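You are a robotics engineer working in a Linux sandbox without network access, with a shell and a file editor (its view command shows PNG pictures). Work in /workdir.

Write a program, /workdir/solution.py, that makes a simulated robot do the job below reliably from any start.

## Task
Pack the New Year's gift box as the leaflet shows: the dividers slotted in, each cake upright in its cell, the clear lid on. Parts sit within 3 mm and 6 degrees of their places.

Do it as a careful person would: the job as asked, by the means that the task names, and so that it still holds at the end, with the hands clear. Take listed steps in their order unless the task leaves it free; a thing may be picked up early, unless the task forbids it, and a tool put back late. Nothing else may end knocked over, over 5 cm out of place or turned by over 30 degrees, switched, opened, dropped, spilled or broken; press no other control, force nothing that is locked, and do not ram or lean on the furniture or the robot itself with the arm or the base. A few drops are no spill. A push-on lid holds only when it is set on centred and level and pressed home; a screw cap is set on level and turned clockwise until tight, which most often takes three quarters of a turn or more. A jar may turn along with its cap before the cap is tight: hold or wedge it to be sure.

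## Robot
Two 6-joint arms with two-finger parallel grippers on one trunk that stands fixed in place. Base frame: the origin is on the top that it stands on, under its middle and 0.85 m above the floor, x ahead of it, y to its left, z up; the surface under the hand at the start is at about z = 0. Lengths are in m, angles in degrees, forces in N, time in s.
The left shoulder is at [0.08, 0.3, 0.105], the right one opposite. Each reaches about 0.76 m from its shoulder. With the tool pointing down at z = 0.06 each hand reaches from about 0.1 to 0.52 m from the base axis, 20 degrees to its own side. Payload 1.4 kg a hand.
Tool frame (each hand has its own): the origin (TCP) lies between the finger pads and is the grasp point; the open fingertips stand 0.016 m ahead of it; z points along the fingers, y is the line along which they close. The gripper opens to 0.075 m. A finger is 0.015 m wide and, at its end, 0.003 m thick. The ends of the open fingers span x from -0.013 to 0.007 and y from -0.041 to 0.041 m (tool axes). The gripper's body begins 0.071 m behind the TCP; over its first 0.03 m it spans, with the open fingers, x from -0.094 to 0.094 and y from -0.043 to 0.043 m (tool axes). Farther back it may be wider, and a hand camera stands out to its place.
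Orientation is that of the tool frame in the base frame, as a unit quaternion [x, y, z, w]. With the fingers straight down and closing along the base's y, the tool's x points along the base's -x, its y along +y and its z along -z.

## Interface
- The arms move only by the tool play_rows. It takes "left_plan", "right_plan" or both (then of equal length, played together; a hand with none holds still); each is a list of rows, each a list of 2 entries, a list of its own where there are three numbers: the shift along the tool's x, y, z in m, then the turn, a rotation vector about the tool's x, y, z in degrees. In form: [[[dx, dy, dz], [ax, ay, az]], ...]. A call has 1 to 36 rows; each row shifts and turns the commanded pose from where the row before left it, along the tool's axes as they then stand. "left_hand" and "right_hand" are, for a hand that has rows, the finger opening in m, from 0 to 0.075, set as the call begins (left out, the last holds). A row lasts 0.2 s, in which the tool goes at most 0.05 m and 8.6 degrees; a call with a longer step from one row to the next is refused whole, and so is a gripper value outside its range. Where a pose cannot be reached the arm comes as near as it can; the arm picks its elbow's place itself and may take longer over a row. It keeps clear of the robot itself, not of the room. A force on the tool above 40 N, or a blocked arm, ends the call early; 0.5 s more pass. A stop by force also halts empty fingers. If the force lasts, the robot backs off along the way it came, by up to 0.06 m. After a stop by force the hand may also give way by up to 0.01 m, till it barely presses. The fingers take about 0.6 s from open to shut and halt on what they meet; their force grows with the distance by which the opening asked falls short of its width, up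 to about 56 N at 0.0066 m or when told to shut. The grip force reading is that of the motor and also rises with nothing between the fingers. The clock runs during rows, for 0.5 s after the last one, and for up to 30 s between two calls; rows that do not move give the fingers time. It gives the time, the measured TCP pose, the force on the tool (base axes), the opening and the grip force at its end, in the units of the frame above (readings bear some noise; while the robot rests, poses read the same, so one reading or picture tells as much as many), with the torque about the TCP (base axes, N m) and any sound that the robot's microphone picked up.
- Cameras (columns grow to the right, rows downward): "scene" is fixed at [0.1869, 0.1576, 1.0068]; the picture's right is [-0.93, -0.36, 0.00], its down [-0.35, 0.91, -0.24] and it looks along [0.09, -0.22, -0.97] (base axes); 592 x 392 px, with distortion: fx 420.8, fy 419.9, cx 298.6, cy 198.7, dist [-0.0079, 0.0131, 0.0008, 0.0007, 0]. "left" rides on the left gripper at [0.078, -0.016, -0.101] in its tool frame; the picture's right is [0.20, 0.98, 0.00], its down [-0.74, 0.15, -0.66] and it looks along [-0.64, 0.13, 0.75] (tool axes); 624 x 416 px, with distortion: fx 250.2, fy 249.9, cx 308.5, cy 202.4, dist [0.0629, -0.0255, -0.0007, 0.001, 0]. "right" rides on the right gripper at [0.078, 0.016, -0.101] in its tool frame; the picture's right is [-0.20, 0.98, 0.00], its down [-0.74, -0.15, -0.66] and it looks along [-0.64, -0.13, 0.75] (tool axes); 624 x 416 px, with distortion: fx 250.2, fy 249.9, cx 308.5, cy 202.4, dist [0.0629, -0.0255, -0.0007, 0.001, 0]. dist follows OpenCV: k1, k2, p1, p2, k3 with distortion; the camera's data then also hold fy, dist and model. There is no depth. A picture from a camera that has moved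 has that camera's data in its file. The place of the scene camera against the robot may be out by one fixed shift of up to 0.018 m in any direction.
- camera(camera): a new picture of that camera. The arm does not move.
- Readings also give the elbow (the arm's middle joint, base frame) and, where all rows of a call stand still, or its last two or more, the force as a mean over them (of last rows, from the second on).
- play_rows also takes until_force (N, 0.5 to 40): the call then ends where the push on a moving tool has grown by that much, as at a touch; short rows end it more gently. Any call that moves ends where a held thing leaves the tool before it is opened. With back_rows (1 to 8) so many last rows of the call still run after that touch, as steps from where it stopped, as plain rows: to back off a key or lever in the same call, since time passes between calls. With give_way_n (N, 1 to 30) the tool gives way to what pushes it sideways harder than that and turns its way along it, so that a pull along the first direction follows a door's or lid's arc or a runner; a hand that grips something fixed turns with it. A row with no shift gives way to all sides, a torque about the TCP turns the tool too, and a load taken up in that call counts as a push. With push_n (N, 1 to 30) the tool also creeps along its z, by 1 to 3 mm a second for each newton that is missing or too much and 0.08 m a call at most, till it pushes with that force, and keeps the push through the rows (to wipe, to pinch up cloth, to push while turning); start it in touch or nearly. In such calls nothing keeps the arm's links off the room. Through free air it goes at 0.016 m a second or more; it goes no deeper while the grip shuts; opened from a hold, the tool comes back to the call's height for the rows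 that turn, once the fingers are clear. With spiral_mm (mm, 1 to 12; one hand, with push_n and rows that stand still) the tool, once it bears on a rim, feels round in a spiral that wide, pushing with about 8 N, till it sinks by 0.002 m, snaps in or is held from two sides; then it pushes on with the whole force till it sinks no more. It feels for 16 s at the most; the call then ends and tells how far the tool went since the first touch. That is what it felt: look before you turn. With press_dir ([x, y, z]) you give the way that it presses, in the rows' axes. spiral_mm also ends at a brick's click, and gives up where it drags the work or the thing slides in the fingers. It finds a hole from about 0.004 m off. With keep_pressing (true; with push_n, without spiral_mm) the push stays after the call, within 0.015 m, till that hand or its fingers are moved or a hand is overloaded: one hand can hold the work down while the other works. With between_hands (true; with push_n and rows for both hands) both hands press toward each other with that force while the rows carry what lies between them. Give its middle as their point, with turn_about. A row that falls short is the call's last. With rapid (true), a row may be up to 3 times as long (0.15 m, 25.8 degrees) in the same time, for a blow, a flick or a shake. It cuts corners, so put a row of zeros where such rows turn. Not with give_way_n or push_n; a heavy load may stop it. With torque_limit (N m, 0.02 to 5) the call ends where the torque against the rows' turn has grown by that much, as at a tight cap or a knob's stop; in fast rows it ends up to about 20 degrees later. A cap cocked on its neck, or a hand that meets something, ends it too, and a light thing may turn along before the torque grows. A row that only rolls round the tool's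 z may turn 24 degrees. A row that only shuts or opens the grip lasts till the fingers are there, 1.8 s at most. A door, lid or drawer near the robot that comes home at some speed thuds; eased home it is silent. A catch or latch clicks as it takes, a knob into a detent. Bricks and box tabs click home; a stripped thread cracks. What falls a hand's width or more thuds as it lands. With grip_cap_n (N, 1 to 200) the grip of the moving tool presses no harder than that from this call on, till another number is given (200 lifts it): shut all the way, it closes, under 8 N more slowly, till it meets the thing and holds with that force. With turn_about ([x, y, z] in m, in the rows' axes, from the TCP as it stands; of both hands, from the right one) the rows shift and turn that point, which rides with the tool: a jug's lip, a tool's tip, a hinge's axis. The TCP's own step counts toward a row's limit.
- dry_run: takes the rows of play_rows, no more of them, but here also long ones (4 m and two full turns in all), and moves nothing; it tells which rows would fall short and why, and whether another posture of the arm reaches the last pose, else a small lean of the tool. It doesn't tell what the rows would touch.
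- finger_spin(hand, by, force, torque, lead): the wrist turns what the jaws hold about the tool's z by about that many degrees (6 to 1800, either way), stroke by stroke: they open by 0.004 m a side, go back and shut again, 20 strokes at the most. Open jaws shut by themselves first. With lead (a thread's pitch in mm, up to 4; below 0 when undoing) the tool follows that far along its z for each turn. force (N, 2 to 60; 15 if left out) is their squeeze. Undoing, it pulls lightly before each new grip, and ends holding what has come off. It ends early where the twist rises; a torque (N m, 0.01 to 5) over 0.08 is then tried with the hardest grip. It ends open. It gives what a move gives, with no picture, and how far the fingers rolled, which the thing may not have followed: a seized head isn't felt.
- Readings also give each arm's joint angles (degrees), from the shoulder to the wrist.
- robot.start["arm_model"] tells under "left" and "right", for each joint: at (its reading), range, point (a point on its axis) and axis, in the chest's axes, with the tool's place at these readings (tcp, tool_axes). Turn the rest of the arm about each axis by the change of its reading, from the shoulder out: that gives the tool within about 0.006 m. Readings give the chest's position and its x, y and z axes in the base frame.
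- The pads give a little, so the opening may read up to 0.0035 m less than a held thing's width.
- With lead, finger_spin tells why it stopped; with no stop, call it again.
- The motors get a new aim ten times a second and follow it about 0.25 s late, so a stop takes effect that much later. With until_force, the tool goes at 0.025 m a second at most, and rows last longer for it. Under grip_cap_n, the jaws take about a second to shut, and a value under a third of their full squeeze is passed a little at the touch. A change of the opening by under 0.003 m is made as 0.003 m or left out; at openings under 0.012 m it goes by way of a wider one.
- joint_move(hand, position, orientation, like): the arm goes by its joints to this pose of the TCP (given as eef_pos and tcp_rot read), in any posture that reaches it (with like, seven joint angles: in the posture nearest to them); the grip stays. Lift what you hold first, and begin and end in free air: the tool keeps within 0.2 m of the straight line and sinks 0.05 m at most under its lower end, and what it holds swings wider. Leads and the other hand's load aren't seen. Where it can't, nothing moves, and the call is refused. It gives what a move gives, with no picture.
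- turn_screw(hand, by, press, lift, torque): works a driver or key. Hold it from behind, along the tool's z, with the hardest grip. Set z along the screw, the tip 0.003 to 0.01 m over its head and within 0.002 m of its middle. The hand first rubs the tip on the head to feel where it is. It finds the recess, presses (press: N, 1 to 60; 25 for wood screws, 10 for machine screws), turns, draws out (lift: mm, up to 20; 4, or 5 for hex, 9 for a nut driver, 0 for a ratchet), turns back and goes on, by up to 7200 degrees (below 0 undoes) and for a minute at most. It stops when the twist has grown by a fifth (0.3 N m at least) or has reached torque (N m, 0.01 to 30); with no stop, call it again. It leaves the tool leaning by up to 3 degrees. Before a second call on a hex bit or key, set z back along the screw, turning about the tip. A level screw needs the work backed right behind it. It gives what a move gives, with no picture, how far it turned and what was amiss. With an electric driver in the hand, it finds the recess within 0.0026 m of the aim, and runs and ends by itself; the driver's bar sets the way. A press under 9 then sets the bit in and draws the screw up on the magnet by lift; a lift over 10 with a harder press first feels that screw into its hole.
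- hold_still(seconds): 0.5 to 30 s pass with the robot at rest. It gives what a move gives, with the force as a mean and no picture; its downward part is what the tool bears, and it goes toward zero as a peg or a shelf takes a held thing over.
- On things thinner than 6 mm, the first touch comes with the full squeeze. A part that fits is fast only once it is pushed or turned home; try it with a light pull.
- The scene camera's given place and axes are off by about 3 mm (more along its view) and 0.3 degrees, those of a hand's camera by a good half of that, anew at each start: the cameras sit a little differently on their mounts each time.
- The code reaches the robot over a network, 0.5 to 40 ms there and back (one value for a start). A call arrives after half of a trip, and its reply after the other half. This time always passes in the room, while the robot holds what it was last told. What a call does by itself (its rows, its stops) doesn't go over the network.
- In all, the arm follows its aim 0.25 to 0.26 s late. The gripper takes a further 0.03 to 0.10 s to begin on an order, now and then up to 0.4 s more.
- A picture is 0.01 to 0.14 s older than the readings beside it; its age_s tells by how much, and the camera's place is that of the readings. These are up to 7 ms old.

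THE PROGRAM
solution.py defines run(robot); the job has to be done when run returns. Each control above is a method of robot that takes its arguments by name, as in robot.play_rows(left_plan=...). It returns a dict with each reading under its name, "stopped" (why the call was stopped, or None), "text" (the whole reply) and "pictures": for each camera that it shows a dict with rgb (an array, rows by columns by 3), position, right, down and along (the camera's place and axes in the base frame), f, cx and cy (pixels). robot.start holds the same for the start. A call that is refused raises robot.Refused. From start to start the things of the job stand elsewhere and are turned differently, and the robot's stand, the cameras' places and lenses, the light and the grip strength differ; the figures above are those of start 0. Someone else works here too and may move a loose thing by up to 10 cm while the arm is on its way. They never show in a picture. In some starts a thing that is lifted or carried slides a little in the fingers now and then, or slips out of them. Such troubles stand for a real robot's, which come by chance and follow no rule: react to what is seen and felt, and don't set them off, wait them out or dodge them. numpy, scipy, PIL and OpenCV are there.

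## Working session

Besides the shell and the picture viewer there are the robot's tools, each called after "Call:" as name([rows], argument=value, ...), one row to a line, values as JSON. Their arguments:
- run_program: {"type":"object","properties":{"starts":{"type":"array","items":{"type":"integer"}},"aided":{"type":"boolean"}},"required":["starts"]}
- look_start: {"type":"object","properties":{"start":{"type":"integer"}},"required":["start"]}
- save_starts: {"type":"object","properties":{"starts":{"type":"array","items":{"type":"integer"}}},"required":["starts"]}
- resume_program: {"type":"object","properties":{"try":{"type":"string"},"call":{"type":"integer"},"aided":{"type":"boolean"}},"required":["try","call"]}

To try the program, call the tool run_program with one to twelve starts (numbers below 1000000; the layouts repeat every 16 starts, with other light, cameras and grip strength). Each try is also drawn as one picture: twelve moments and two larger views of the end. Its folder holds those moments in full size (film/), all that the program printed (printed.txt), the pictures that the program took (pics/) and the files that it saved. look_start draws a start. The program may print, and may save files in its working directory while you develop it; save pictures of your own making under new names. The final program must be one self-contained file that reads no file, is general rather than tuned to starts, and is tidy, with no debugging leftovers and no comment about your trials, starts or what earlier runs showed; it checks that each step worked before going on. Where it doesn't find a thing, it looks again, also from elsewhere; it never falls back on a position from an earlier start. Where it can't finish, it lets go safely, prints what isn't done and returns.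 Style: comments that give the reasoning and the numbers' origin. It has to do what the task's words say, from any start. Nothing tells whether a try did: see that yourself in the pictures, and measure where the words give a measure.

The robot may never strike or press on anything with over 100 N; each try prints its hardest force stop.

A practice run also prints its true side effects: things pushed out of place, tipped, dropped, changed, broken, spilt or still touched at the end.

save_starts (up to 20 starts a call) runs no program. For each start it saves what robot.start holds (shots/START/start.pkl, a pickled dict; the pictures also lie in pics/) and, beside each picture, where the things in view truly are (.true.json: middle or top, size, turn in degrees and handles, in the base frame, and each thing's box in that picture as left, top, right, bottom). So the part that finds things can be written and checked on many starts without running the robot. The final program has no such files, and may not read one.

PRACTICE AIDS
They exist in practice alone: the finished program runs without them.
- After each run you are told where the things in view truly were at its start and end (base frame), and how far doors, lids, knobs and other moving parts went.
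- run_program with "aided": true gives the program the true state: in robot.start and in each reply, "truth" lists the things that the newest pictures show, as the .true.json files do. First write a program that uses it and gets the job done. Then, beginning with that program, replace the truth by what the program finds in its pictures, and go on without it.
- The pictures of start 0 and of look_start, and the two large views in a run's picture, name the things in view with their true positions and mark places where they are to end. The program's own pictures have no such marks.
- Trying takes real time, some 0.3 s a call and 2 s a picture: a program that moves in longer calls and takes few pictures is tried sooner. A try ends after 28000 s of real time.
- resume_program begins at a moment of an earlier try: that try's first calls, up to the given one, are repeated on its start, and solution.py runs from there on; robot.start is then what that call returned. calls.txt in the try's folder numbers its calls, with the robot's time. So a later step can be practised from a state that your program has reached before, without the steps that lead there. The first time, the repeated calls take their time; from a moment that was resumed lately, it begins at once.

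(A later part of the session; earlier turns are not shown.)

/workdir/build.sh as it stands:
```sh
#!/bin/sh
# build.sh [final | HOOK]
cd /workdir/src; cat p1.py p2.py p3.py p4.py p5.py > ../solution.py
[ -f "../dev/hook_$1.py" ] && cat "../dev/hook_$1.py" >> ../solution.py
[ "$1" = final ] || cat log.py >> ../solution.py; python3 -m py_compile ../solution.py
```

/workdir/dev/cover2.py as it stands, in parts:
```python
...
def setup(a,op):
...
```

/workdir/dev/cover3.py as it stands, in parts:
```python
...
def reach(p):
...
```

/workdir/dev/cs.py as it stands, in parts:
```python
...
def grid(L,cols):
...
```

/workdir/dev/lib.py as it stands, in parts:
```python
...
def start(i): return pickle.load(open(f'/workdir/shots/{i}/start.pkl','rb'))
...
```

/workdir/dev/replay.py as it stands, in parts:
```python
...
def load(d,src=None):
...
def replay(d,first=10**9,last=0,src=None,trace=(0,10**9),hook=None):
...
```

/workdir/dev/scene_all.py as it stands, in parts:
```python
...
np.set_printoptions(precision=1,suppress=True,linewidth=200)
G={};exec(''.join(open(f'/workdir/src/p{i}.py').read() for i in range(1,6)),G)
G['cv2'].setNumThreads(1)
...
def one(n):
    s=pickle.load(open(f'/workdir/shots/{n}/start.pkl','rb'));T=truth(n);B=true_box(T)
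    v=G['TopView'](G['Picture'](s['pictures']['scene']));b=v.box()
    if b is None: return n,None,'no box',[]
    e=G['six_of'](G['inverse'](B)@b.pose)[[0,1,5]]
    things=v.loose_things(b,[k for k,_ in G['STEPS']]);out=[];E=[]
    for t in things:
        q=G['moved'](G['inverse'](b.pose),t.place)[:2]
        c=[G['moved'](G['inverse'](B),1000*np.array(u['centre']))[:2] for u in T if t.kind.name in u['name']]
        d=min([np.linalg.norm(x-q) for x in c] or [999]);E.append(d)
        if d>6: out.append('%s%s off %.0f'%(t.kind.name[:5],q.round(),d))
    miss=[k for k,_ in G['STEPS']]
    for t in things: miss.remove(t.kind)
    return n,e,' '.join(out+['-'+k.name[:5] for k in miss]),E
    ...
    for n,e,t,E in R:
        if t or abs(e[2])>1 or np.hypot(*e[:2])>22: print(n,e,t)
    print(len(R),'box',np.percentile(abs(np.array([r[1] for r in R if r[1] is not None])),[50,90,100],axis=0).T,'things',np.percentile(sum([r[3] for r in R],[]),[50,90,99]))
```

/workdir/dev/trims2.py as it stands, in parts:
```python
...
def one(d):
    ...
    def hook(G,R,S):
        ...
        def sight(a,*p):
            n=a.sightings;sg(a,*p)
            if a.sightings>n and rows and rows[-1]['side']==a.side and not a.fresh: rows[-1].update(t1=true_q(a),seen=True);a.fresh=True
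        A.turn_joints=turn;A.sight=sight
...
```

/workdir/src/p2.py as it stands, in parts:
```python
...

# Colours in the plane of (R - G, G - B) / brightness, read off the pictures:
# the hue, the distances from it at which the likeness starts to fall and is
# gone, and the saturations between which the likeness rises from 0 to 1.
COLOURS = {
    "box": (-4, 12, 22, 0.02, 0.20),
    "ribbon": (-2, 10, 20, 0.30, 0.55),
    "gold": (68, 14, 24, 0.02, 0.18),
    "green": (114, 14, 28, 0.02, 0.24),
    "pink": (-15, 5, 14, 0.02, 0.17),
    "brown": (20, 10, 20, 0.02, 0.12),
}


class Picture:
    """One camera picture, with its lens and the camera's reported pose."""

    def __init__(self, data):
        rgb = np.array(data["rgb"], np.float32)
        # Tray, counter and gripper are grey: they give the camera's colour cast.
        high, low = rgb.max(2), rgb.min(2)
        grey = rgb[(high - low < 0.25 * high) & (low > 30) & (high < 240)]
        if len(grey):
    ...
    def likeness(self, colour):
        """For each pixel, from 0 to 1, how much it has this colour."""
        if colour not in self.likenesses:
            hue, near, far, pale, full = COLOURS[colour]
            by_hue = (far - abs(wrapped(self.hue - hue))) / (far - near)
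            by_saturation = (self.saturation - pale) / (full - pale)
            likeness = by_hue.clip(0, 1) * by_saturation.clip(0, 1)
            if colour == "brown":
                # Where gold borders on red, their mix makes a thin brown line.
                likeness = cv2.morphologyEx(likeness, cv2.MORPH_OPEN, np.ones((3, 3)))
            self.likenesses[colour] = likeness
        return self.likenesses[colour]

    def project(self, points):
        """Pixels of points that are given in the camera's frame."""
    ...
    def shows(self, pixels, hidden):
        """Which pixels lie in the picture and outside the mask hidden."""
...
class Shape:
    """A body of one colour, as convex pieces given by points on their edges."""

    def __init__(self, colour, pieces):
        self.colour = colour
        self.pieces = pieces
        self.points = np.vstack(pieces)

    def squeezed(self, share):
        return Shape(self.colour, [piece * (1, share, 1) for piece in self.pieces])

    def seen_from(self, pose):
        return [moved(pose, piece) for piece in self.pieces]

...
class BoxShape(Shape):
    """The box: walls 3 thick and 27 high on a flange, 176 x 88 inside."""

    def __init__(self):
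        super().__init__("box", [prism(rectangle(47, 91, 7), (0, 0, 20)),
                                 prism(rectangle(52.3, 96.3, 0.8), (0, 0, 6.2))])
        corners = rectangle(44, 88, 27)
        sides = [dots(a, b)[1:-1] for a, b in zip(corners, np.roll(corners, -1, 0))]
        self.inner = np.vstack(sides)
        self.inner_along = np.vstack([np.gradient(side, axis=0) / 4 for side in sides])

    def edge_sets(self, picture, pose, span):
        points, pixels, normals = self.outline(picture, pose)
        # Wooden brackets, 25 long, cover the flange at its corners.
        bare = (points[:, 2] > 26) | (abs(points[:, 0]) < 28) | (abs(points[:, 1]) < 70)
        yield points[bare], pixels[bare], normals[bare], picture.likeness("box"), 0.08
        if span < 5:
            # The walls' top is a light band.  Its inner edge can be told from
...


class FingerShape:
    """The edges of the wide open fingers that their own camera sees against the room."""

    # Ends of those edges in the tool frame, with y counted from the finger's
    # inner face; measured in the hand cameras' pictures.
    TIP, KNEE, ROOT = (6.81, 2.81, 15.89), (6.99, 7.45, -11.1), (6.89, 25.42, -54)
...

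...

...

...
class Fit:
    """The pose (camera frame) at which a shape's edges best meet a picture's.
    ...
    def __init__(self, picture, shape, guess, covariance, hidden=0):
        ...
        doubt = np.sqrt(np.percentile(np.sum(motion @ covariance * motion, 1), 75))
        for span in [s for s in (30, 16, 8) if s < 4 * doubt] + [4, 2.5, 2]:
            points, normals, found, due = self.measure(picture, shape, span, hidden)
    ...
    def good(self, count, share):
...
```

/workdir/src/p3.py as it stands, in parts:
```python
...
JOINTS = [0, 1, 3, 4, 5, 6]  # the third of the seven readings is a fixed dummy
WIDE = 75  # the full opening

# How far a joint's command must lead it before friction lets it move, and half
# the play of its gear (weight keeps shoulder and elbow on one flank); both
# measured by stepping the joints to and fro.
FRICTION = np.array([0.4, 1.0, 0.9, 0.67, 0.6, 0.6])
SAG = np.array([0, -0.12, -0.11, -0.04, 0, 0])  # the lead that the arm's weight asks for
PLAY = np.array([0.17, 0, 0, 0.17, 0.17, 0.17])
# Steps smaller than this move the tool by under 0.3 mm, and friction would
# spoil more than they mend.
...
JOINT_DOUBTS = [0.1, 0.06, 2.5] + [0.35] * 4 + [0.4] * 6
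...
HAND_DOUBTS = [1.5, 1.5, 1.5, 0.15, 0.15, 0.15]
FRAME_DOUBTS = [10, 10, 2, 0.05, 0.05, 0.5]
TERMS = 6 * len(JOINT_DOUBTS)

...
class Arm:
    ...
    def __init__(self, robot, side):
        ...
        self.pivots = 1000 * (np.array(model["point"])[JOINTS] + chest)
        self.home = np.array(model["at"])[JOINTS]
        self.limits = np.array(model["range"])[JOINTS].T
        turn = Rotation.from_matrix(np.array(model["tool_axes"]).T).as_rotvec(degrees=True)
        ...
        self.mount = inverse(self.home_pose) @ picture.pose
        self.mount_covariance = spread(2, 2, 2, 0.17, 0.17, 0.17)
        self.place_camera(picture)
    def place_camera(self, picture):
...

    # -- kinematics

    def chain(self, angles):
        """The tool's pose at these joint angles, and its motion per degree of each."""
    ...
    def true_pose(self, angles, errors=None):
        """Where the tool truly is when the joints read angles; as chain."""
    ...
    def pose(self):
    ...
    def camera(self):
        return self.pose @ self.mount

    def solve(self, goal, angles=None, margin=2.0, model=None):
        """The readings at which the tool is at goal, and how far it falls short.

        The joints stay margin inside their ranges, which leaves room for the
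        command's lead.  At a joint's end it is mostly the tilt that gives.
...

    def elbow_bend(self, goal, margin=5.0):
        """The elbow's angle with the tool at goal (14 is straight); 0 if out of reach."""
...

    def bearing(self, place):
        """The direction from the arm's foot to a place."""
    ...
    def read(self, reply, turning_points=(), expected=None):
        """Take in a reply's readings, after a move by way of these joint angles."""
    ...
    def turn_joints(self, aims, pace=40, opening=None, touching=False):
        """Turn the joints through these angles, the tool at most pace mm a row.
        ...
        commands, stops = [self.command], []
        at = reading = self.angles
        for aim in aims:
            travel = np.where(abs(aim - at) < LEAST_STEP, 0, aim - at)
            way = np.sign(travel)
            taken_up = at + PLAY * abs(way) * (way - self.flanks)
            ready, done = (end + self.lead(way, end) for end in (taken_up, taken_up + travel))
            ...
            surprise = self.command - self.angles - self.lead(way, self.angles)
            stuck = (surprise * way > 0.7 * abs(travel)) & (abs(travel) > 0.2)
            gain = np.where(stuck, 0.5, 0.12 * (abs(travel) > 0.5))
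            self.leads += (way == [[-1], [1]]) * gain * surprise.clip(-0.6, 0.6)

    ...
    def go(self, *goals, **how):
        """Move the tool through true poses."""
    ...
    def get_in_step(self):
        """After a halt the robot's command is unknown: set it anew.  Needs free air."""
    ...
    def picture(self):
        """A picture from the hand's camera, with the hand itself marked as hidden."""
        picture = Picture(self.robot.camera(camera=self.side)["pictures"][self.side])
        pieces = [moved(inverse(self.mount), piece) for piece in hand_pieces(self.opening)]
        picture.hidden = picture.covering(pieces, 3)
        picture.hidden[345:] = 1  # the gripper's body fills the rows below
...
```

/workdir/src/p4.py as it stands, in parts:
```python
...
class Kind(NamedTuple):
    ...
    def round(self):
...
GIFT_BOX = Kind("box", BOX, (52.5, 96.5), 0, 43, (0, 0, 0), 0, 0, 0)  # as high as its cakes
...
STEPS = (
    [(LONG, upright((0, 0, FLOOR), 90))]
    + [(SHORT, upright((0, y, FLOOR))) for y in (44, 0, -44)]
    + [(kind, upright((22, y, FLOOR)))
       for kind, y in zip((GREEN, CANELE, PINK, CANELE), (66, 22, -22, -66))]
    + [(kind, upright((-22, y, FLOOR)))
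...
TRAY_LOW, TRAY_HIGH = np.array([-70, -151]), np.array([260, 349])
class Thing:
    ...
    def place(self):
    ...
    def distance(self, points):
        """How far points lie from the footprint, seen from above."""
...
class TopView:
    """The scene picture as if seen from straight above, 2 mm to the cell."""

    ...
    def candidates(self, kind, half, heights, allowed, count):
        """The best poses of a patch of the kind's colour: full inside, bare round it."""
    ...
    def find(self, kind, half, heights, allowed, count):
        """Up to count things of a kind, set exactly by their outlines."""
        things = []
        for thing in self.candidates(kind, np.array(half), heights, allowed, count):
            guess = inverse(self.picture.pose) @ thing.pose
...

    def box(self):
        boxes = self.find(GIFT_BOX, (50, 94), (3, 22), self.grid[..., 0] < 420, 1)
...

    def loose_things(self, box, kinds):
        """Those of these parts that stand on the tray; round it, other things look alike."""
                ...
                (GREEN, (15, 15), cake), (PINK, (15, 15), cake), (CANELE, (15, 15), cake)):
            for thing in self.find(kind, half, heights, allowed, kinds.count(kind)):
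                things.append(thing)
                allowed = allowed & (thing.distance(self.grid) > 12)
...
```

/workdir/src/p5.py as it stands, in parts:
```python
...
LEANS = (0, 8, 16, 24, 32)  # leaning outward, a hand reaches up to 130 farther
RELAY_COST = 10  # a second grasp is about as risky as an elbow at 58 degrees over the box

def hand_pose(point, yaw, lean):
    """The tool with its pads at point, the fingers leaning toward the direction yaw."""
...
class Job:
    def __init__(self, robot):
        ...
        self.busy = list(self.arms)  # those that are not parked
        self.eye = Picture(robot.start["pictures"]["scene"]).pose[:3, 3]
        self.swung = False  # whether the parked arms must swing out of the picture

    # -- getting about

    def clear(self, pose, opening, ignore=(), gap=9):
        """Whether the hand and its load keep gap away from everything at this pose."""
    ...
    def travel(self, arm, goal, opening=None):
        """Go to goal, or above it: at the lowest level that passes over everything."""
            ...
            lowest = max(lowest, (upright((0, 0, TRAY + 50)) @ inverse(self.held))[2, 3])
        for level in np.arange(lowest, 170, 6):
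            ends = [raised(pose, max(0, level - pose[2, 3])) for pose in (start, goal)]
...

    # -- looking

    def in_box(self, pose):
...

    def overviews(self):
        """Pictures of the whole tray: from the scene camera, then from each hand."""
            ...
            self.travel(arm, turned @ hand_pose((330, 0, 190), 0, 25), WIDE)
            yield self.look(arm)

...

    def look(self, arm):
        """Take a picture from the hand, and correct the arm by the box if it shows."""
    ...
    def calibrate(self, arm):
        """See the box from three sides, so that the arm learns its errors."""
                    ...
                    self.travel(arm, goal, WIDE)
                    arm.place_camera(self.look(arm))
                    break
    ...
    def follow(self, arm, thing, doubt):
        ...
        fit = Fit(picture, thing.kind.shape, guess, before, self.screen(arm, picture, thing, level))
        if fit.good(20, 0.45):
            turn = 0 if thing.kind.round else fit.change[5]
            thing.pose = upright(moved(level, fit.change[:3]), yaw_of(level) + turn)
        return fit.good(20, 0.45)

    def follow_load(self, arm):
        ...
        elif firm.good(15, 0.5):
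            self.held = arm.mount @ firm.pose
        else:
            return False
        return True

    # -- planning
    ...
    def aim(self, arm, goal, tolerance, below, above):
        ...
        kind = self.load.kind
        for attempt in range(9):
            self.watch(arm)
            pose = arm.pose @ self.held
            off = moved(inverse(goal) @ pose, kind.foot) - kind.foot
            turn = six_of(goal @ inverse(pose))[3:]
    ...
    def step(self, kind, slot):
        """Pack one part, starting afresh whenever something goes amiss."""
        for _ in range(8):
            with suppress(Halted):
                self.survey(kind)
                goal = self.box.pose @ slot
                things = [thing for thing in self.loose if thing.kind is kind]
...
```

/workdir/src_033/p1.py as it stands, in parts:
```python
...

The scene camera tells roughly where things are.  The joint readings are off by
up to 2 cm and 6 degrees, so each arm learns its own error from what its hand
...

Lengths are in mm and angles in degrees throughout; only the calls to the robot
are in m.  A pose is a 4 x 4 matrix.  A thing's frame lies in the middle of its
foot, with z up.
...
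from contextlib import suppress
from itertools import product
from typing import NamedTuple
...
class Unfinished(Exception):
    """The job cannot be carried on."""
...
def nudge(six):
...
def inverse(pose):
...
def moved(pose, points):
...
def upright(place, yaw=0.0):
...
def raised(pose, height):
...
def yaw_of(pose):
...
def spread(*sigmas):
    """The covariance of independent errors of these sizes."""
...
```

```bash
cd /workdir; sed -i 's/n=a.sightings;sg(a,\*p)/n=a.errors;sg(a,*p)/; s/if a.sightings>n and/if a.errors is not n and/' dev/trims2.py; time python3 dev/trims2.py 032; cat > dev/trims3.py <<'E'
import pickle,glob,numpy as np,sys
np.set_printoptions(precision=2,suppress=True,linewidth=220)
R=[dict(r,d=f[-13:-10]) for f in sorted(sum([glob.glob(f'/workdir/runs/{a}*/moves.pkl') for a in sys.argv[1:]],[])) for r in pickle.load(open(f,'rb'))]
for r in R: r['lean']=180.7-r['t1'][1:4].sum();r['side_lean']=r['t1'][4]-90
if __name__=='__main__':
  T=[r for r in R if r['seen'] and r['seen0'] and r['legs']==1 and abs(r['wish']).max()<3]
  print(len(R),len(T))
  for j in(3,4,5,0):
    print('joint',j)
    for lo,hi in((-9,-2),(-2,2),(2,6),(6,12),(12,20),(20,40)):
        S=[r for r in T if lo<r['lean']<hi and abs(r['wish'][j])>.2]
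        rev=[r for r in S if r['fl'][j]*np.sign(r['wish'][j])<-.5];fw=[r for r in S if r['fl'][j]*np.sign(r['wish'][j])>.5]
        o=''
        for nm,Q in(('rev',rev),('fw',fw)):
            if len(Q)>2:
                w=np.array([np.sign(r['wish'][j]) for r in Q]);lost=w*[(r['q1']-r['q0']-r['t1']+r['t0'])[j] for r in Q];ov=w*[(r['t1']-r['t0']-r['wish'])[j] for r in Q]
                o+=' | %s n%d lost %.2f±%.2f over %.2f±%.2f'%(nm,len(Q),lost.mean(),lost.std(),ov.mean(),ov.std())
        if o: print('  lean',lo,hi,o)
E
python3 dev/trims3.py 03
```

```text
2209 283
joint 3
  lean -2 2  | rev n20 lost 0.19±0.04 over 0.26±0.28 | fw n6 lost 0.02±0.05 over 0.10±0.22
  lean 2 6  | rev n6 lost 0.11±0.08 over 0.22±0.11 | fw n3 lost -0.02±0.02 over 0.13±0.17
  lean 6 12  | rev n23 lost 0.09±0.07 over 0.23±0.40 | fw n9 lost 0.01±0.04 over 0.08±0.22
  lean 12 20  | rev n47 lost 0.08±0.06 over 0.28±0.26 | fw n22 lost 0.03±0.05 over -0.03±0.26
  lean 20 40  | rev n26 lost 0.06±0.04 over 0.25±0.34 | fw n41 lost 0.03±0.06 over -0.06±0.23
joint 4
  lean -2 2  | rev n10 lost 0.19±0.05 over 0.11±0.08
  lean 6 12  | rev n12 lost 0.20±0.04 over 0.11±0.18 | fw n3 lost -0.05±0.05 over 0.03±0.15
  lean 12 20  | rev n38 lost 0.20±0.05 over 0.16±0.18 | fw n7 lost 0.01±0.04 over -0.02±0.20
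  lean 20 40  | rev n22 lost 0.18±0.05 over 0.12±0.22 | fw n14 lost 0.03±0.03 over -0.09±0.13
joint 5
  lean -2 2  | rev n6 lost 0.14±0.03 over 0.13±0.13
  lean 2 6  | rev n9 lost 0.19±0.05 over 0.23±0.27
  lean 6 12  | rev n4 lost 0.18±0.02 over 0.12±0.10
  lean 12 20  | rev n10 lost 0.15±0.03 over 0.13±0.22
  lean 20 40  | rev n9 lost 0.14±0.05 over 0.02±0.20
joint 0
  lean 12 20  | rev n3 lost 0.31±0.04 over 0.06±0.15
  lean 20 40  | rev n3 lost 0.32±0.06 over -0.13±0.06multiprocessing.pool.RemoteTraceback: 
"""
Traceback (most recent call last):
  File "/workdir/dev/trims2.py", line 18, in one
    with contextlib.redirect_stdout(io.StringIO()): RP.replay(d,trace=(0,-1),hook=hook)
                                                    ~~~~~~~~~^^^^^^^^^^^^^^^^^^^^^^^^^^
  File "/workdir/dev/replay.py", line 98, in replay
    try: G['run'](R)
         ~~~~~~~~^^^
  File "sol", line 1408, in run
  File "/workdir/dev/replay.py", line 71, in w
    r=f(s,*a,**k)
  File "sol", line 1395, in step
  File "/workdir/dev/replay.py", line 71, in w
    r=f(s,*a,**k)
  File "sol", line 1081, in calibrate
TypeError: unsupported operand type(s) for +=: 'int' and 'NoneType'
"""

The above exception was the direct cause of the following exception:

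Traceback (most recent call last):
  File "/workdir/dev/trims2.py", line 21, in <module>
    Pool(2).map(one,[d for a in sys.argv[1:] for d in sorted(glob.glob(f'/workdir/runs/{a}*')) if not os.path.exists(d+'/moves.pkl')],1)
    ~~~~~~~~~~~^^^^^^^^^^^^^^^^^^^^^^^^^^^^^^^^^^^^^^^^^^^^^^^^^^^^^^^^^^^^^^^^^^^^^^^^^^^^^^^^^^^^^^^^^^^^^^^^^^^^^^^^^^^^^^^^^^^^^^^^^
TypeError: unsupported operand type(s) for +=: 'int' and 'NoneType'

real	0m19.523s
user	0m32.434s
sys	0m2.046s
```

```bash
cd /workdir/dev; cat > cover4.py <<'E'
from cover2 import *
pics=[setup(a,0) for a in A]
def covq(q):
    o=[];L=[]
    for a,s,pic in zip(A,(1,-1),pics):
        for B in Bs:
            b=a.bearing(moved(B,(95,99,0)));T=a.chain(np.r_[b+s*q[0],q[1:]])[0];C=T@a.mount
            P=moved(B,g);v=C[:3,3]-P
            sh=pic.shows(pic.project(moved(inverse(C),P)),pic.hidden)&(np.hypot(v[:,0],v[:,1])<1.2*v[:,2])
            d=moved(inverse(B),C[:3,3])-(165,-14,13)
            o.append((sh.mean(),np.degrees(np.arctan2(abs(d[0]),d[2])),*C[:3,3],*T[:3,3]))
    return np.array(o)
def f(q):
    o=covq(q);return -o[:4,0].mean()-o[:4,0].min()-.5*o[4:,0].mean()+max(0,o[:4,1].max()-27)*.02+max(0,o[:,4].max()-590)*.01
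if len(sys.argv)>1: Q=[np.array(sys.argv[1:],float)]
else: Q=[differential_evolution(f,[(-40,30),(-30,50),(30,110),(0,84),(6,174),(-113,113)],maxiter=70,popsize=12,seed=k,polish=False).x for k in range(4)]
for q in Q: o=covq(q);print(q,'%.3f'%f(q),100*o[:,0],o[:,1],o[0,2:],o[3,2:])
E
time python3 cover4.py
```

```text
[-40.   -8.1  51.1  81.8  46.2  90.4] -2.332 [96.5 96.9 96.9 95.9 97.7 97.6 70.  60.7] [26.9 25.  20.7 19.8 22.6 22.4 23.4 25.6] [ 191.  -149.9  578.3  281.8 -125.3  493.1] [ 224.1 -187.1  578.3  318.2 -185.8  493.1]
[-38.7  -9.   48.7  82.9  47.9  91.3] -2.316 [97.6 97.6 97.8 96.9 98.9 95.1 63.9 54.9] [27.9 26.  21.8 21.  23.1 22.9 23.9 26.1] [ 175.3 -147.9  585.4  268.6 -124.3  502.7] [ 209.4 -181.2  585.4  305.6 -181.5  502.7]
[-39.5  -7.5  50.4  82.8  46.6  89.3] -2.326 [96.2 96.9 97.4 96.3 98.  96.3 67.  57.2] [27.  25.1 20.8 19.9 22.5 22.3 23.3 25.6] [ 190.7 -148.4  576.3  281.3 -124.1  490.6] [ 224.2 -185.5  576.3  317.9 -184.5  490.6]
[-39.8  -8.   48.8  83.2  47.9  91.9] -2.341 [97.  97.4 97.6 96.5 98.1 97.1 68.5 60.1] [27.  25.1 20.8 19.9 22.6 22.4 23.4 25.6] [ 187.9 -149.3  583.7  279.2 -128.   498.1] [ 221.3 -185.7  583.7  315.  -187.7  498.1]
real	0m31.703s
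user	0m30.467s
sys	0m0.158s
```

```bash
cd /workdir; python3 - <<'E'
import pickle,glob,numpy as np
o=[]
for f in glob.glob('shots/*/start.pkl'):
    p=pickle.load(open(f,'rb'))['pictures']['scene'];o.append((round(np.degrees(np.arcsin(-p['along'][2]))),int(f.split('/')[1])))
print(sorted(o)[:14])
E
grep -n "pivots\[0" src/p*.py
```

```text
[(20, 1000), (37, 1016), (43, 1038), (44, 7), (46, 1115), (62, 1083), (64, 1054), (64, 1157), (65, 1029), (65, 1060), (65, 1066), (65, 1151), (66, 4), (66, 5)]
src/p3.py:127:        wrist = moved(goal, (0, 0, -240)) - self.pivots[0] * (1, 1, 0)
src/p3.py:136:        x, y = place[:2] - self.pivots[0, :2]
src/p3.py:253:        load = 1 + (np.linalg.norm(wrist[:2] - self.pivots[0, :2]) - 300) / 600
src/p5.py:54:            offset = (pose @ arm.mount)[:3, 3] - arm.pivots[0] * (1, 1, 0)
src/p5.py:97:        outward, foot = np.sign(arm.pivots[0, 1]), arm.pivots[0] * (1, 1, 0)
src/p5.py:125:            turned = upright(arm.pivots[0] * (1, 1, 0), arm.bearing(middle))
src/p5.py:280:        reach = [np.linalg.norm(places[:, :2] - arm.pivots[0, :2], axis=1) for arm in self.arms]
```

```bash
cd /workdir; cp -r src src_034; python3 - <<'E'
def sub(f,a,b):
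    s=open(f).read(); assert s.count(a)==1,(f,a,s.count(a)); open(f,'w').write(s.replace(a,b))
def between(f,a,b,new):
    s=open(f).read(); i=s.index(a); j=s.index(b,i); open(f,'w').write(s[:i]+new+s[j:])
P1,P2,P3,P4,P5=(f'src/p{i}.py' for i in range(1,6))
between(P1,'The scene camera tells','\nLengths are','''A picture of the whole tray, from the scene camera or else from a raised hand,
tells roughly where things are.  The joint readings are off by up to 3 cm and
6 degrees, so each arm learns its own error from what its hand camera sees of
the box, and every grasp and every placing is aimed from close by, by fitting
the outlines of the things to that camera's picture.
''')
between(P2,'# Colours in the plane','class Picture','''# Colours in the plane of (R - G, G - B) / brightness, read off the pictures:
# the hue, the distances from it at which the likeness starts to fall and is
# gone, and the saturation without glare.
COLOURS = {
    "box": (-4, 12, 22, 0.20),
    "ribbon": (-2, 10, 20, 0.55),
    "gold": (68, 14, 24, 0.18),
    "green": (114, 14, 28, 0.24),
    "pink": (-15, 5, 14, 0.17),
    "brown": (20, 10, 20, 0.12),
}
GREY = 0.02  # the saturation that grain alone gives


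''')
sub(P2,'hue, near, far, pale, full =','hue, near, far, full =')
sub(P2,'(self.saturation - pale) / (full - pale)','(self.saturation - GREY) / (full - GREY)')
sub(P2,'''given by points on their edges."""

''','''given by points on their edges."""

    SPANS = 30, 16, 8  # px in which to seek it; in more, a neighbour might be found

''')
sub(P2,'''176 x 88 inside."""

''','''176 x 88 inside."""

    SPANS = 56, 30, 16, 8  # an arm's first look at it may be 50 px off

''')
sub(P2,'''against the room."""

''','''against the room."""

    SPANS = 16, 8
''')
sub(P2,'for s in (30, 16, 8) if','for s in shape.SPANS if')

between(P3,"# How far a joint's command","# Steps smaller",'''# How far a joint's command must lead it before friction lets it move, and half
# the play of its gear (weight keeps shoulder, elbow and a leaning hand on one
# flank); both measured by stepping the joints to and fro.
FRICTION = np.array([0.4, 1.0, 0.9, 0.67, 0.6, 0.6])
SAG = np.array([0, -0.12, -0.11, -0.04, 0, 0])  # the lead that the arm's weight asks for
PLAY = np.array([0.17, 0, 0, 0.06, 0.1, 0.1])
''')
sub(P3,'''FRAME_DOUBTS = [10, 10, 2, 0.05, 0.05, 0.5]
''','''FRAME_DOUBTS = [10, 10, 2, 0.05, 0.05, 0.6]
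ROUGH_FRAME_DOUBTS = [20, 20, 2, 0.05, 0.05, 4]  # if a hand's first picture sets it
''')
between(P3,'        self.mount_covariance = spread','    # -- kinematics','''        fit = Fit(picture, FingerShape(self.mount), np.eye(4), spread(2, 2, 2, 0.17, 0.17, 0.17))
        if fit.good(30, 0.6):
            self.mount = self.mount @ inverse(fit.pose)

''')
sub(P3,'''        return self.pose @ self.mount
''','''        return self.pose @ self.mount

    @property
    def foot(self):
        return moved(nudge(self.errors[-6:]), self.pivots[0] * (1, 1, 0))
''')
sub(P3,'''        self.home = np.array(model["at"])[JOINTS]
''','''        self.outward = np.sign(self.pivots[0, 1])
        self.home = np.array(model["at"])[JOINTS]
''')
between(P3,'    def elbow_bend','    def bearing','''    def posture(self, goal, margin=2.0):
        """As solve, for a goal that is far from where the tool is."""
        return self.solve(goal, np.r_[self.bearing(goal[:3, 3]), self.home[1:]], margin)

    def elbow_bend(self, goal, margin=5.0):
        """The elbow's angle with the tool at goal (14 is straight); 0 if out of reach."""
        # Upper arm and forearm are 516 long; they end 47 beside the tool's axis, 240 back.
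        wrist = moved(goal, (0, 0, -240)) - self.foot
        if np.hypot(np.linalg.norm(wrist[:2]), wrist[2] - self.pivots[1, 2]) > 530:
            return 0
        angles, short = self.posture(goal, margin)
        return angles[2] if short < 0.5 else 0

''')
sub(P3,'x, y = place[:2] - self.pivots[0, :2]','x, y = (place - self.foot)[:2]')
sub(P3,'''        at = reading = self.angles
''','''        at = reading = self.angles
        play = np.maximum(-self.errors[1:TERMS:len(JOINT_DOUBTS)], 0) * (PLAY > 0)
''')
sub(P3,'taken_up = at + PLAY * abs','taken_up = at + play * abs')
sub(P3,'''            stuck = (surprise * way > 0.7 * abs(travel)) & (abs(travel) > 0.2)
            gain = np.where(stuck, 0.5, 0.12 * (abs(travel) > 0.5))
''','''            stuck = surprise * way > 0.7 * abs(travel)
            gain = np.where(stuck, 0.5, 0.12) * (abs(travel) > 0.2)
''')

sub(P4,'''    """The scene picture as if''','''    """A picture as if''')
between(P4,'    def box(self):','    def loose_things','''    def box(self, exactly=True):
        search = self.find if exactly else self.candidates
        near = self.grid[..., 0] < 420  # farther back, the leaflet shows boxes too
        return next(iter(search(GIFT_BOX, (50, 94), (3, 22), near, 1)), None)

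''')
sub(P4,'self.candidates(kind, np.array(half), heights','self.candidates(kind, half, heights')
between(P4,'    def loose_things','        things = []\n        card','''    def loose_things(self, box, kinds, known):
        """Those of these parts that stand on the tray, apart from the known things."""
        # Round the tray, other things look alike.
        local = moved(inverse(box.pose), self.grid)[..., :2]
        allowed = np.all((local > TRAY_LOW + 12) & (local < TRAY_HIGH - 8), -1)
        for thing in [box] + known:
            allowed &= thing.distance(self.grid) > 12
''')
sub(P4,'''            for thing in self.find(kind, half, heights, allowed, kinds.count(kind)):
''','''            count = kinds.count(kind) - sum(thing.kind is kind for thing in known)
            for thing in self.find(kind, half, heights, allowed, count) if count else ():
''')

sub(P5,'''RELAY_COST = 10''','''# Joint angles, from the second on, that lift a hand's camera 580 high and turn
# it so that the whole tray shows beside the shut fingers.
LOOKOUT = -8, 49, 83, 48, 91
RELAY_COST = 10''')
between(P5,'        self.eye = Picture','    # -- getting about','''        # The scene camera is of use if it sees the middle between the arms at over
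        # 60 degrees; from lower down, the cards in the rack hide one another.
        eye = 1000 * np.array(robot.start["pictures"]["scene"]["position"]) - (380, 0, 0)
        self.overhead = eye[2] > 1.7 * np.linalg.norm(eye[:2])

''')
sub(P5,'[:3, 3] - arm.pivots[0] * (1, 1, 0)\n            if np','[:3, 3] - arm.foot\n            if np')
sub(P5,'np.linalg.norm(places[:, :2] - arm.pivots[0, :2], axis=1)','np.linalg.norm(places - arm.foot, axis=1)')
between(P5,'        for level in np.arange(lowest','    # -- looking','''        for level in [*np.arange(lowest, 170, 6), 170]:
            up, over = (raised(pose, max(0, level - pose[2, 3])) for pose in (start, goal))
            way = np.linspace(arm.solve(up)[0], arm.posture(over)[0], count)
            if all(self.clear(arm.true_pose(angles)[0], gape) for angles in way):
                break
        if up[2, 3] > start[2, 3] + 2:
            arm.go(up, pace=20)
        arm.get_in_step()
        arm.turn_joints(way[-1:], pace=25 if self.load else 40, opening=opening)

    def park(self, arm, turn=20, opening=WIDE):
        """Fold the arm and turn it outward, out of the other's way and of the picture."""
        goal = upright(arm.foot, arm.outward * turn) @ hand_pose((200, 0, 140), 0, 0)
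        if np.linalg.norm(arm.pose[:3, 3] - goal[:3, 3]) > 30:
            if arm.pose[2, 3] < 110:
                arm.go(raised(arm.pose, 115 - arm.pose[2, 3]), pace=25)
            arm.get_in_step()
            arm.turn_joints([arm.posture(goal)[0]], opening=opening)
        arm.in_step = False  # a halt of the other arm resets this one's command too
        self.busy = [other for other in self.busy if other is not arm]

''')
between(P5,'    def overviews(self):','    def look(self, arm)','''    def scene(self):
        for arm in self.arms:
            self.park(arm)
        return Picture(self.robot.camera(camera="scene")["pictures"]["scene"])

    def lookout(self, arm):
        """A picture of the whole tray from a raised hand."""
        self.calibrate(arm)
        middle = moved(self.box.pose, np.r_[(TRAY_LOW + TRAY_HIGH) / 2, 0])
        angles = np.r_[arm.bearing(middle) + 40 * arm.outward, LOOKOUT]
        self.travel(arm, arm.true_pose(angles)[0], 0)
        return self.look(arm)

    def find_box(self):
        """Find the box, which is the landmark for everything else."""
        if self.overhead and (box := TopView(self.scene()).box()):
            return box
        self.overhead = False
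        for arm in self.arms:
            arm.covariance[-6:, -6:] = spread(*ROUGH_FRAME_DOUBTS)
        for arm, turn in product(self.arms, (-10, -40, -70)):
            self.park(arm, turn, 0)
            box = TopView(arm.picture()).box(exactly=False)
            self.park(arm)
            if box:
                return box
        raise Unfinished("no box is to be seen")

    def survey(self, kind, first):
        """Find the loose parts: all of them if possible, and at least one of this kind.

        What the camera numbered first doesn't show is sought with the others.
        """
        self.box = self.box or self.find_box()
        due = [step[0] for step in STEPS[len(self.packed):]]
        found = [thing for thing in self.loose if self.in_box(thing.pose)]
        views = [self.scene] if self.overhead else []
        views += [partial(self.lookout, arm) for arm in self.arms]
        for view in np.roll(views, -first):
            found += TopView(view()).loose_things(self.box, due, found)
            if len(found) == len(due):
                break
        self.loose = found
        if not any(thing.kind is kind for thing in found):
            raise Unfinished(f"no {kind.name} is to be seen")

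''')
sub(P5,'arm.place_camera(self.look(arm))','self.look(arm)')
sub(P5,'''        for _ in range(8):
            with suppress(Halted):
                self.survey(kind)
''','''        for attempt in range(9):
            with suppress(Halted):
                self.survey(kind, attempt // 3)
''')
sub(P5,'''        if fit.good(20, 0.45):
            turn = 0 if thing.kind.round else fit.change[5]
            thing.pose = upright(moved(level, fit.change[:3]), yaw_of(level) + turn)
        return fit.good(20, 0.45)
''','''        # In the box, as little as half of an outline stands out from what is behind.
        if not fit.good(15, 0.4):
            return False
        turn = 0 if thing.kind.round else fit.change[5]
        thing.pose = upright(moved(level, fit.change[:3]), yaw_of(level) + turn)
        return True
''')
sub(P5,'''            self.held = arm.mount @ firm.pose
        else:
            return False
        return True
''','''            self.held = arm.mount @ firm.pose
        return shifted or pivoted or firm.good(7, 0.5)  # little shows of a cake in its cell
''')
sub(P3,'''["pictures"][self.side])
        pieces''','''["pictures"][self.side])
        picture.pose = self.camera
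        pieces''')
sub(P1,'from itertools import product','from functools import partial\nfrom itertools import product')
E
sed -i "s/v.loose_things(b,\[k for k,_ in G\['STEPS'\]\])/v.loose_things(b,[k for k,_ in G['STEPS']],[])/; s/if d>6:/if d>14:/; s/abs(e\[2\])>1 /abs(e[2])>2 /" dev/scene_all.py
cat > dev/hook_views.py <<'E'


def _views(self, kind, slot):
    self.overhead = False
    self.box = self.find_box()
    for arm in self.arms:
        found = TopView(self.lookout(arm)).loose_things(self.box, [k for k, _ in STEPS], [])
        print(arm.side, arm.sightings, len(found), end=" ")
    STEPS.clear()
Job.step = _views
E
./build.sh views; awk 'length>100{print FILENAME":"FNR": "length": "$0}' src/p[1-5].py; python3 dev/scene_all.py 1001 1002
```

```text
2 box [[ 7.3  8.5  8.7]
 [ 6.7 10.1 10.9]
 [ 0.2  0.3  0.3]] things [2.2 4.4 4.9]
```

Call:
run_program(starts=[202,1000,1016], aided=true)

```text
start 202: the program ran to its end; ended at 58 s after 26 calls; force stops 0; side effects: none; picture: runs/043_start202/film.png
truly, at the start (base frame, m): long divider middle [0.473, -0.108, 0.025], turned -87.0 degrees; short divider middle [0.441, -0.11, 0.025], turned -87.0 degrees; short divider middle [0.409, -0.111, 0.025], turned -87.0 degrees; short divider middle [0.377, -0.113, 0.025], turned -87.0 degrees; green tea cake middle [0.243, 0.156, 0.03], turned 3.0 degrees; canele middle [0.368, 0.226, 0.03], turned 3.0 degrees; strawberry cake middle [0.525, -0.14, 0.03], turned 3.0 degrees; canele middle [0.304, 0.222, 0.03], turned 3.0 degrees; canele middle [0.371, 0.163, 0.03], turned 3.0 degrees; strawberry cake middle [0.24, 0.219, 0.03], turned 3.0 degrees; canele middle [0.307, 0.159, 0.03], turned 3.0 degrees; green tea cake middle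 [0.52, -0.06, 0.03], turned 3.0 degrees; gift box lid middle [0.481, 0.133, 0.044], turned -87.0 degrees; shop scale tare button middle [0.373, 0.362, 0.064], slid to -0.0 (shut 0.0, open 0.002); rusk pouch middle [0.375, -0.314, 0.011], turned -89.0 degrees; rusk pouch middle [0.382, -0.428, 0.011], turned -84.0 degrees
truly, at the end (base frame, m): long divider middle [0.473, -0.108, 0.025], turned -87.0 degrees; short divider middle [0.441, -0.11, 0.025], turned -87.0 degrees; short divider middle [0.409, -0.111, 0.025], turned -87.0 degrees; short divider middle [0.377, -0.113, 0.025], turned -87.0 degrees; green tea cake middle [0.243, 0.156, 0.03], turned 3.0 degrees; canele middle [0.368, 0.226, 0.03], turned 3.0 degrees; strawberry cake middle [0.525, -0.14, 0.03], turned 3.0 degrees; canele middle [0.304, 0.222, 0.03], turned 3.0 degrees; canele middle [0.371, 0.163, 0.03], turned 3.0 degrees; strawberry cake middle [0.24, 0.219, 0.03], turned 3.0 degrees; canele middle [0.307, 0.159, 0.03], turned 3.0 degrees; green tea cake middle [0.52, -0.06, 0.03], turned 3.0 degrees; gift box lid middle [0.481, 0.133, 0.044], turned -87.0 degrees; shop scale tare button middle [0.373, 0.362, 0.064], slid to -0.0 (shut 0.0, open 0.002); rusk pouch middle [0.375, -0.314, 0.011], turned -89.0 degrees; rusk pouch middle [0.382, -0.428, 0.011], turned -84.0 degrees
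truly, parts that move: shop scale tare button slides from 0 (shut) to 2 (open) mm: -0 at the start, -0 to -0 on the way, -0 at the end; ticket drawer slides from 0 (shut) to 360 (open) mm: 0 at the start, 0 to 0 on the way, 0 at the end
right 4 13 left 4 13

start 1000: the program ran to its end; ended at 58 s after 26 calls; force stops 0; side effects: none; picture: runs/043_start1000/film.png
truly, at the start (base frame, m): long divider middle [0.48, -0.06, 0.025], turned -83.0 degrees; short divider middle [0.448, -0.064, 0.025], turned -83.0 degrees; short divider middle [0.417, -0.068, 0.025], turned -83.0 degrees; short divider middle [0.385, -0.072, 0.025], turned -83.0 degrees; green tea cake middle [0.234, 0.188, 0.03], turned 7.0 degrees; canele middle [0.354, 0.266, 0.03], turned 7.0 degrees; strawberry cake middle [0.534, -0.089, 0.03], turned 7.0 degrees; canele middle [0.29, 0.258, 0.03], turned 7.0 degrees; canele middle [0.361, 0.203, 0.03], turned 7.0 degrees; strawberry cake middle [0.226, 0.25, 0.03], turned 7.0 degrees; canele middle [0.298, 0.196, 0.03], turned 7.0 degrees; green tea cake middle [0.524, -0.009, 0.03], turned 7.0 degrees; gift box lid middle [0.473, 0.181, 0.044], turned -83.0 degrees; rusk pouch middle [0.396, -0.272, 0.011], turned -85.0 degrees; shop scale tare button middle [0.35, 0.403, 0.064], slid to -0.0 (shut 0.0, open 0.002); rusk pouch middle [0.41, -0.386, 0.011], turned -80.0 degrees
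truly, at the end (base frame, m): long divider middle [0.48, -0.06, 0.025], turned -83.0 degrees; short divider middle [0.448, -0.064, 0.025], turned -83.0 degrees; short divider middle [0.417, -0.068, 0.025], turned -83.0 degrees; short divider middle [0.385, -0.072, 0.025], turned -83.0 degrees; green tea cake middle [0.234, 0.188, 0.03], turned 7.0 degrees; canele middle [0.354, 0.266, 0.03], turned 7.0 degrees; strawberry cake middle [0.534, -0.089, 0.03], turned 7.0 degrees; canele middle [0.29, 0.258, 0.03], turned 7.0 degrees; canele middle [0.361, 0.203, 0.03], turned 7.0 degrees; strawberry cake middle [0.226, 0.25, 0.03], turned 7.0 degrees; canele middle [0.298, 0.196, 0.03], turned 7.0 degrees; green tea cake middle [0.524, -0.009, 0.03], turned 7.0 degrees; gift box lid middle [0.473, 0.181, 0.044], turned -83.0 degrees; shop scale tare button middle [0.35, 0.403, 0.064], slid to -0.0 (shut 0.0, open 0.002); rusk pouch middle [0.41, -0.386, 0.011], turned -80.0 degrees; rusk pouch middle [0.396, -0.272, 0.011], turned -85.0 degrees
truly, parts that move: shop scale tare button slides from 0 (shut) to 2 (open) mm: -0 at the start, -0 to -0 on the way, -0 at the end; ticket drawer slides from 0 (shut) to 360 (open) mm: 0 at the start, 0 to 0 on the way, 0 at the end
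right 4 13 left 4 13

start 1016: the program ran to its end; ended at 58 s after 26 calls; force stops 0; side effects: none; picture: runs/043_start1016/film.png
truly, at the start (base frame, m): long divider middle [0.48, -0.06, 0.025], turned -83.0 degrees; short divider middle [0.448, -0.064, 0.025], turned -83.0 degrees; short divider middle [0.417, -0.068, 0.025], turned -83.0 degrees; short divider middle [0.385, -0.072, 0.025], turned -83.0 degrees; green tea cake middle [0.234, 0.188, 0.03], turned 7.0 degrees; canele middle [0.354, 0.266, 0.03], turned 7.0 degrees; strawberry cake middle [0.534, -0.089, 0.03], turned 7.0 degrees; canele middle [0.29, 0.258, 0.03], turned 7.0 degrees; canele middle [0.361, 0.203, 0.03], turned 7.0 degrees; strawberry cake middle [0.226, 0.25, 0.03], turned 7.0 degrees; canele middle [0.298, 0.196, 0.03], turned 7.0 degrees; green tea cake middle [0.524, -0.009, 0.03], turned 7.0 degrees; gift box lid middle [0.473, 0.181, 0.044], turned -83.0 degrees; rusk pouch middle [0.396, -0.272, 0.011], turned -85.0 degrees; shop scale tare button middle [0.35, 0.403, 0.064], slid to -0.0 (shut 0.0, open 0.002); rusk pouch middle [0.41, -0.386, 0.011], turned -80.0 degrees
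truly, at the end (base frame, m): long divider middle [0.48, -0.06, 0.025], turned -83.0 degrees; short divider middle [0.448, -0.064, 0.025], turned -83.0 degrees; short divider middle [0.417, -0.068, 0.025], turned -83.0 degrees; short divider middle [0.385, -0.072, 0.025], turned -83.0 degrees; green tea cake middle [0.234, 0.188, 0.03], turned 7.0 degrees; canele middle [0.354, 0.266, 0.03], turned 7.0 degrees; strawberry cake middle [0.534, -0.089, 0.03], turned 7.0 degrees; canele middle [0.29, 0.258, 0.03], turned 7.0 degrees; canele middle [0.361, 0.203, 0.03], turned 7.0 degrees; strawberry cake middle [0.226, 0.25, 0.03], turned 7.0 degrees; canele middle [0.298, 0.196, 0.03], turned 7.0 degrees; green tea cake middle [0.524, -0.009, 0.03], turned 7.0 degrees; gift box lid middle [0.473, 0.181, 0.044], turned -83.0 degrees; rusk pouch middle [0.41, -0.386, 0.011], turned -80.0 degrees; rusk pouch middle [0.396, -0.272, 0.011], turned -85.0 degrees; shop scale middle [0.485, 0.48, 0.21], turned -83.0 degrees
truly, parts that move: shop scale tare button slides from 0 (shut) to 2 (open) mm: -0 at the start, -0 to -0 on the way, -0 at the end; ticket drawer slides from 0 (shut) to 360 (open) mm: 0 at the start, 0 to 0 on the way, 0 at the end; sealer time dial turns from 0 (shut) to 180 (open) degrees: 0 at the start, 0 to 0 on the way, 0 at the end
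right 4 13 left 4 13
```

```bash
cd /workdir; cat > dev/views.py <<'E'
"""views.py PREFIX: accuracy of each overview"""
import sys,glob,io,contextlib,numpy as np
sys.path.insert(0,'/workdir/dev')
import replay as RP
for d in sorted(glob.glob(f'/workdir/runs/{sys.argv[1]}*')):
    out=[]
    def hook(G,R,S):
        f=G['TopView'].loose_things;fb=G['Job'].find_box
        b=[t for n,k,r in R.log if not isinstance(r,str) for t in r.get('truth',[]) if t['name']=='gift box'][0]
        B=G['upright']((1000*b['centre'][0],1000*b['centre'][1],11),b['yaw']+90)
        def w(v,box,kinds,known):
            T=f(v,box,kinds,known);E=[]
            for t in T:
                q=G['moved'](G['inverse'](box.pose),t.place)[:2]
                E.append('%s%.0f'%(t.kind.name[:2],min([np.linalg.norm(G['moved'](G['inverse'](B),1000*np.array(u['centre']))[:2]-q) for u in R.truth if t.kind.name in u['name']] or [999])))
            out.append('  %d miss %d %s'%(R.n,len(kinds)-len(T)-len(known),' '.join(E)));return T
        def wb(j):
            box=fb(j);out.append('box %s'%G['six_of'](G['inverse'](B)@box.pose)[[0,1,5]]);return box
        G['TopView'].loose_things=w;G['Job'].find_box=wb
    with contextlib.redirect_stdout(io.StringIO()): RP.replay(d,trace=(0,-1),hook=hook)
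    print(d[14:],*out,sep='\n')
E
python3 dev/views.py 043; BOX='(0,0,624,416)' S=0.95 COLS=3 python3 dev/replay.py 043_start202 0 0 0 26 >/dev/null
```

```text
043_start1000
box [ 6.6  4.2 -1. ]
  14 miss 0 li2 lo3 sh3 sh3 sh3 gr3 gr2 st4 st2 ca4 ca3 ca4 ca4
  24 miss 0 li2 lo3 sh3 sh3 sh4 gr3 gr3 st2 st3 ca2 ca2 ca3 ca2
043_start1016
box [ 6.6  4.2 -1. ]
  14 miss 0 li5 lo3 sh3 sh4 sh3 gr6 gr3 st8 st2 ca6 ca6 ca7 ca7
  24 miss 0 li3 lo4 sh4 sh3 sh3 gr3 gr4 st2 st3 ca2 ca2 ca2 ca2
043_start202
box [-8.  -0.6  3. ]
  14 miss 0 li3 lo1 sh2 sh2 sh2 gr5 gr1 st5 st1 ca4 ca5 ca5 ca5
  24 miss 0 li2 lo2 sh3 sh2 sh3 gr2 gr2 st1 st2 ca2 ca2 ca1 ca1
```

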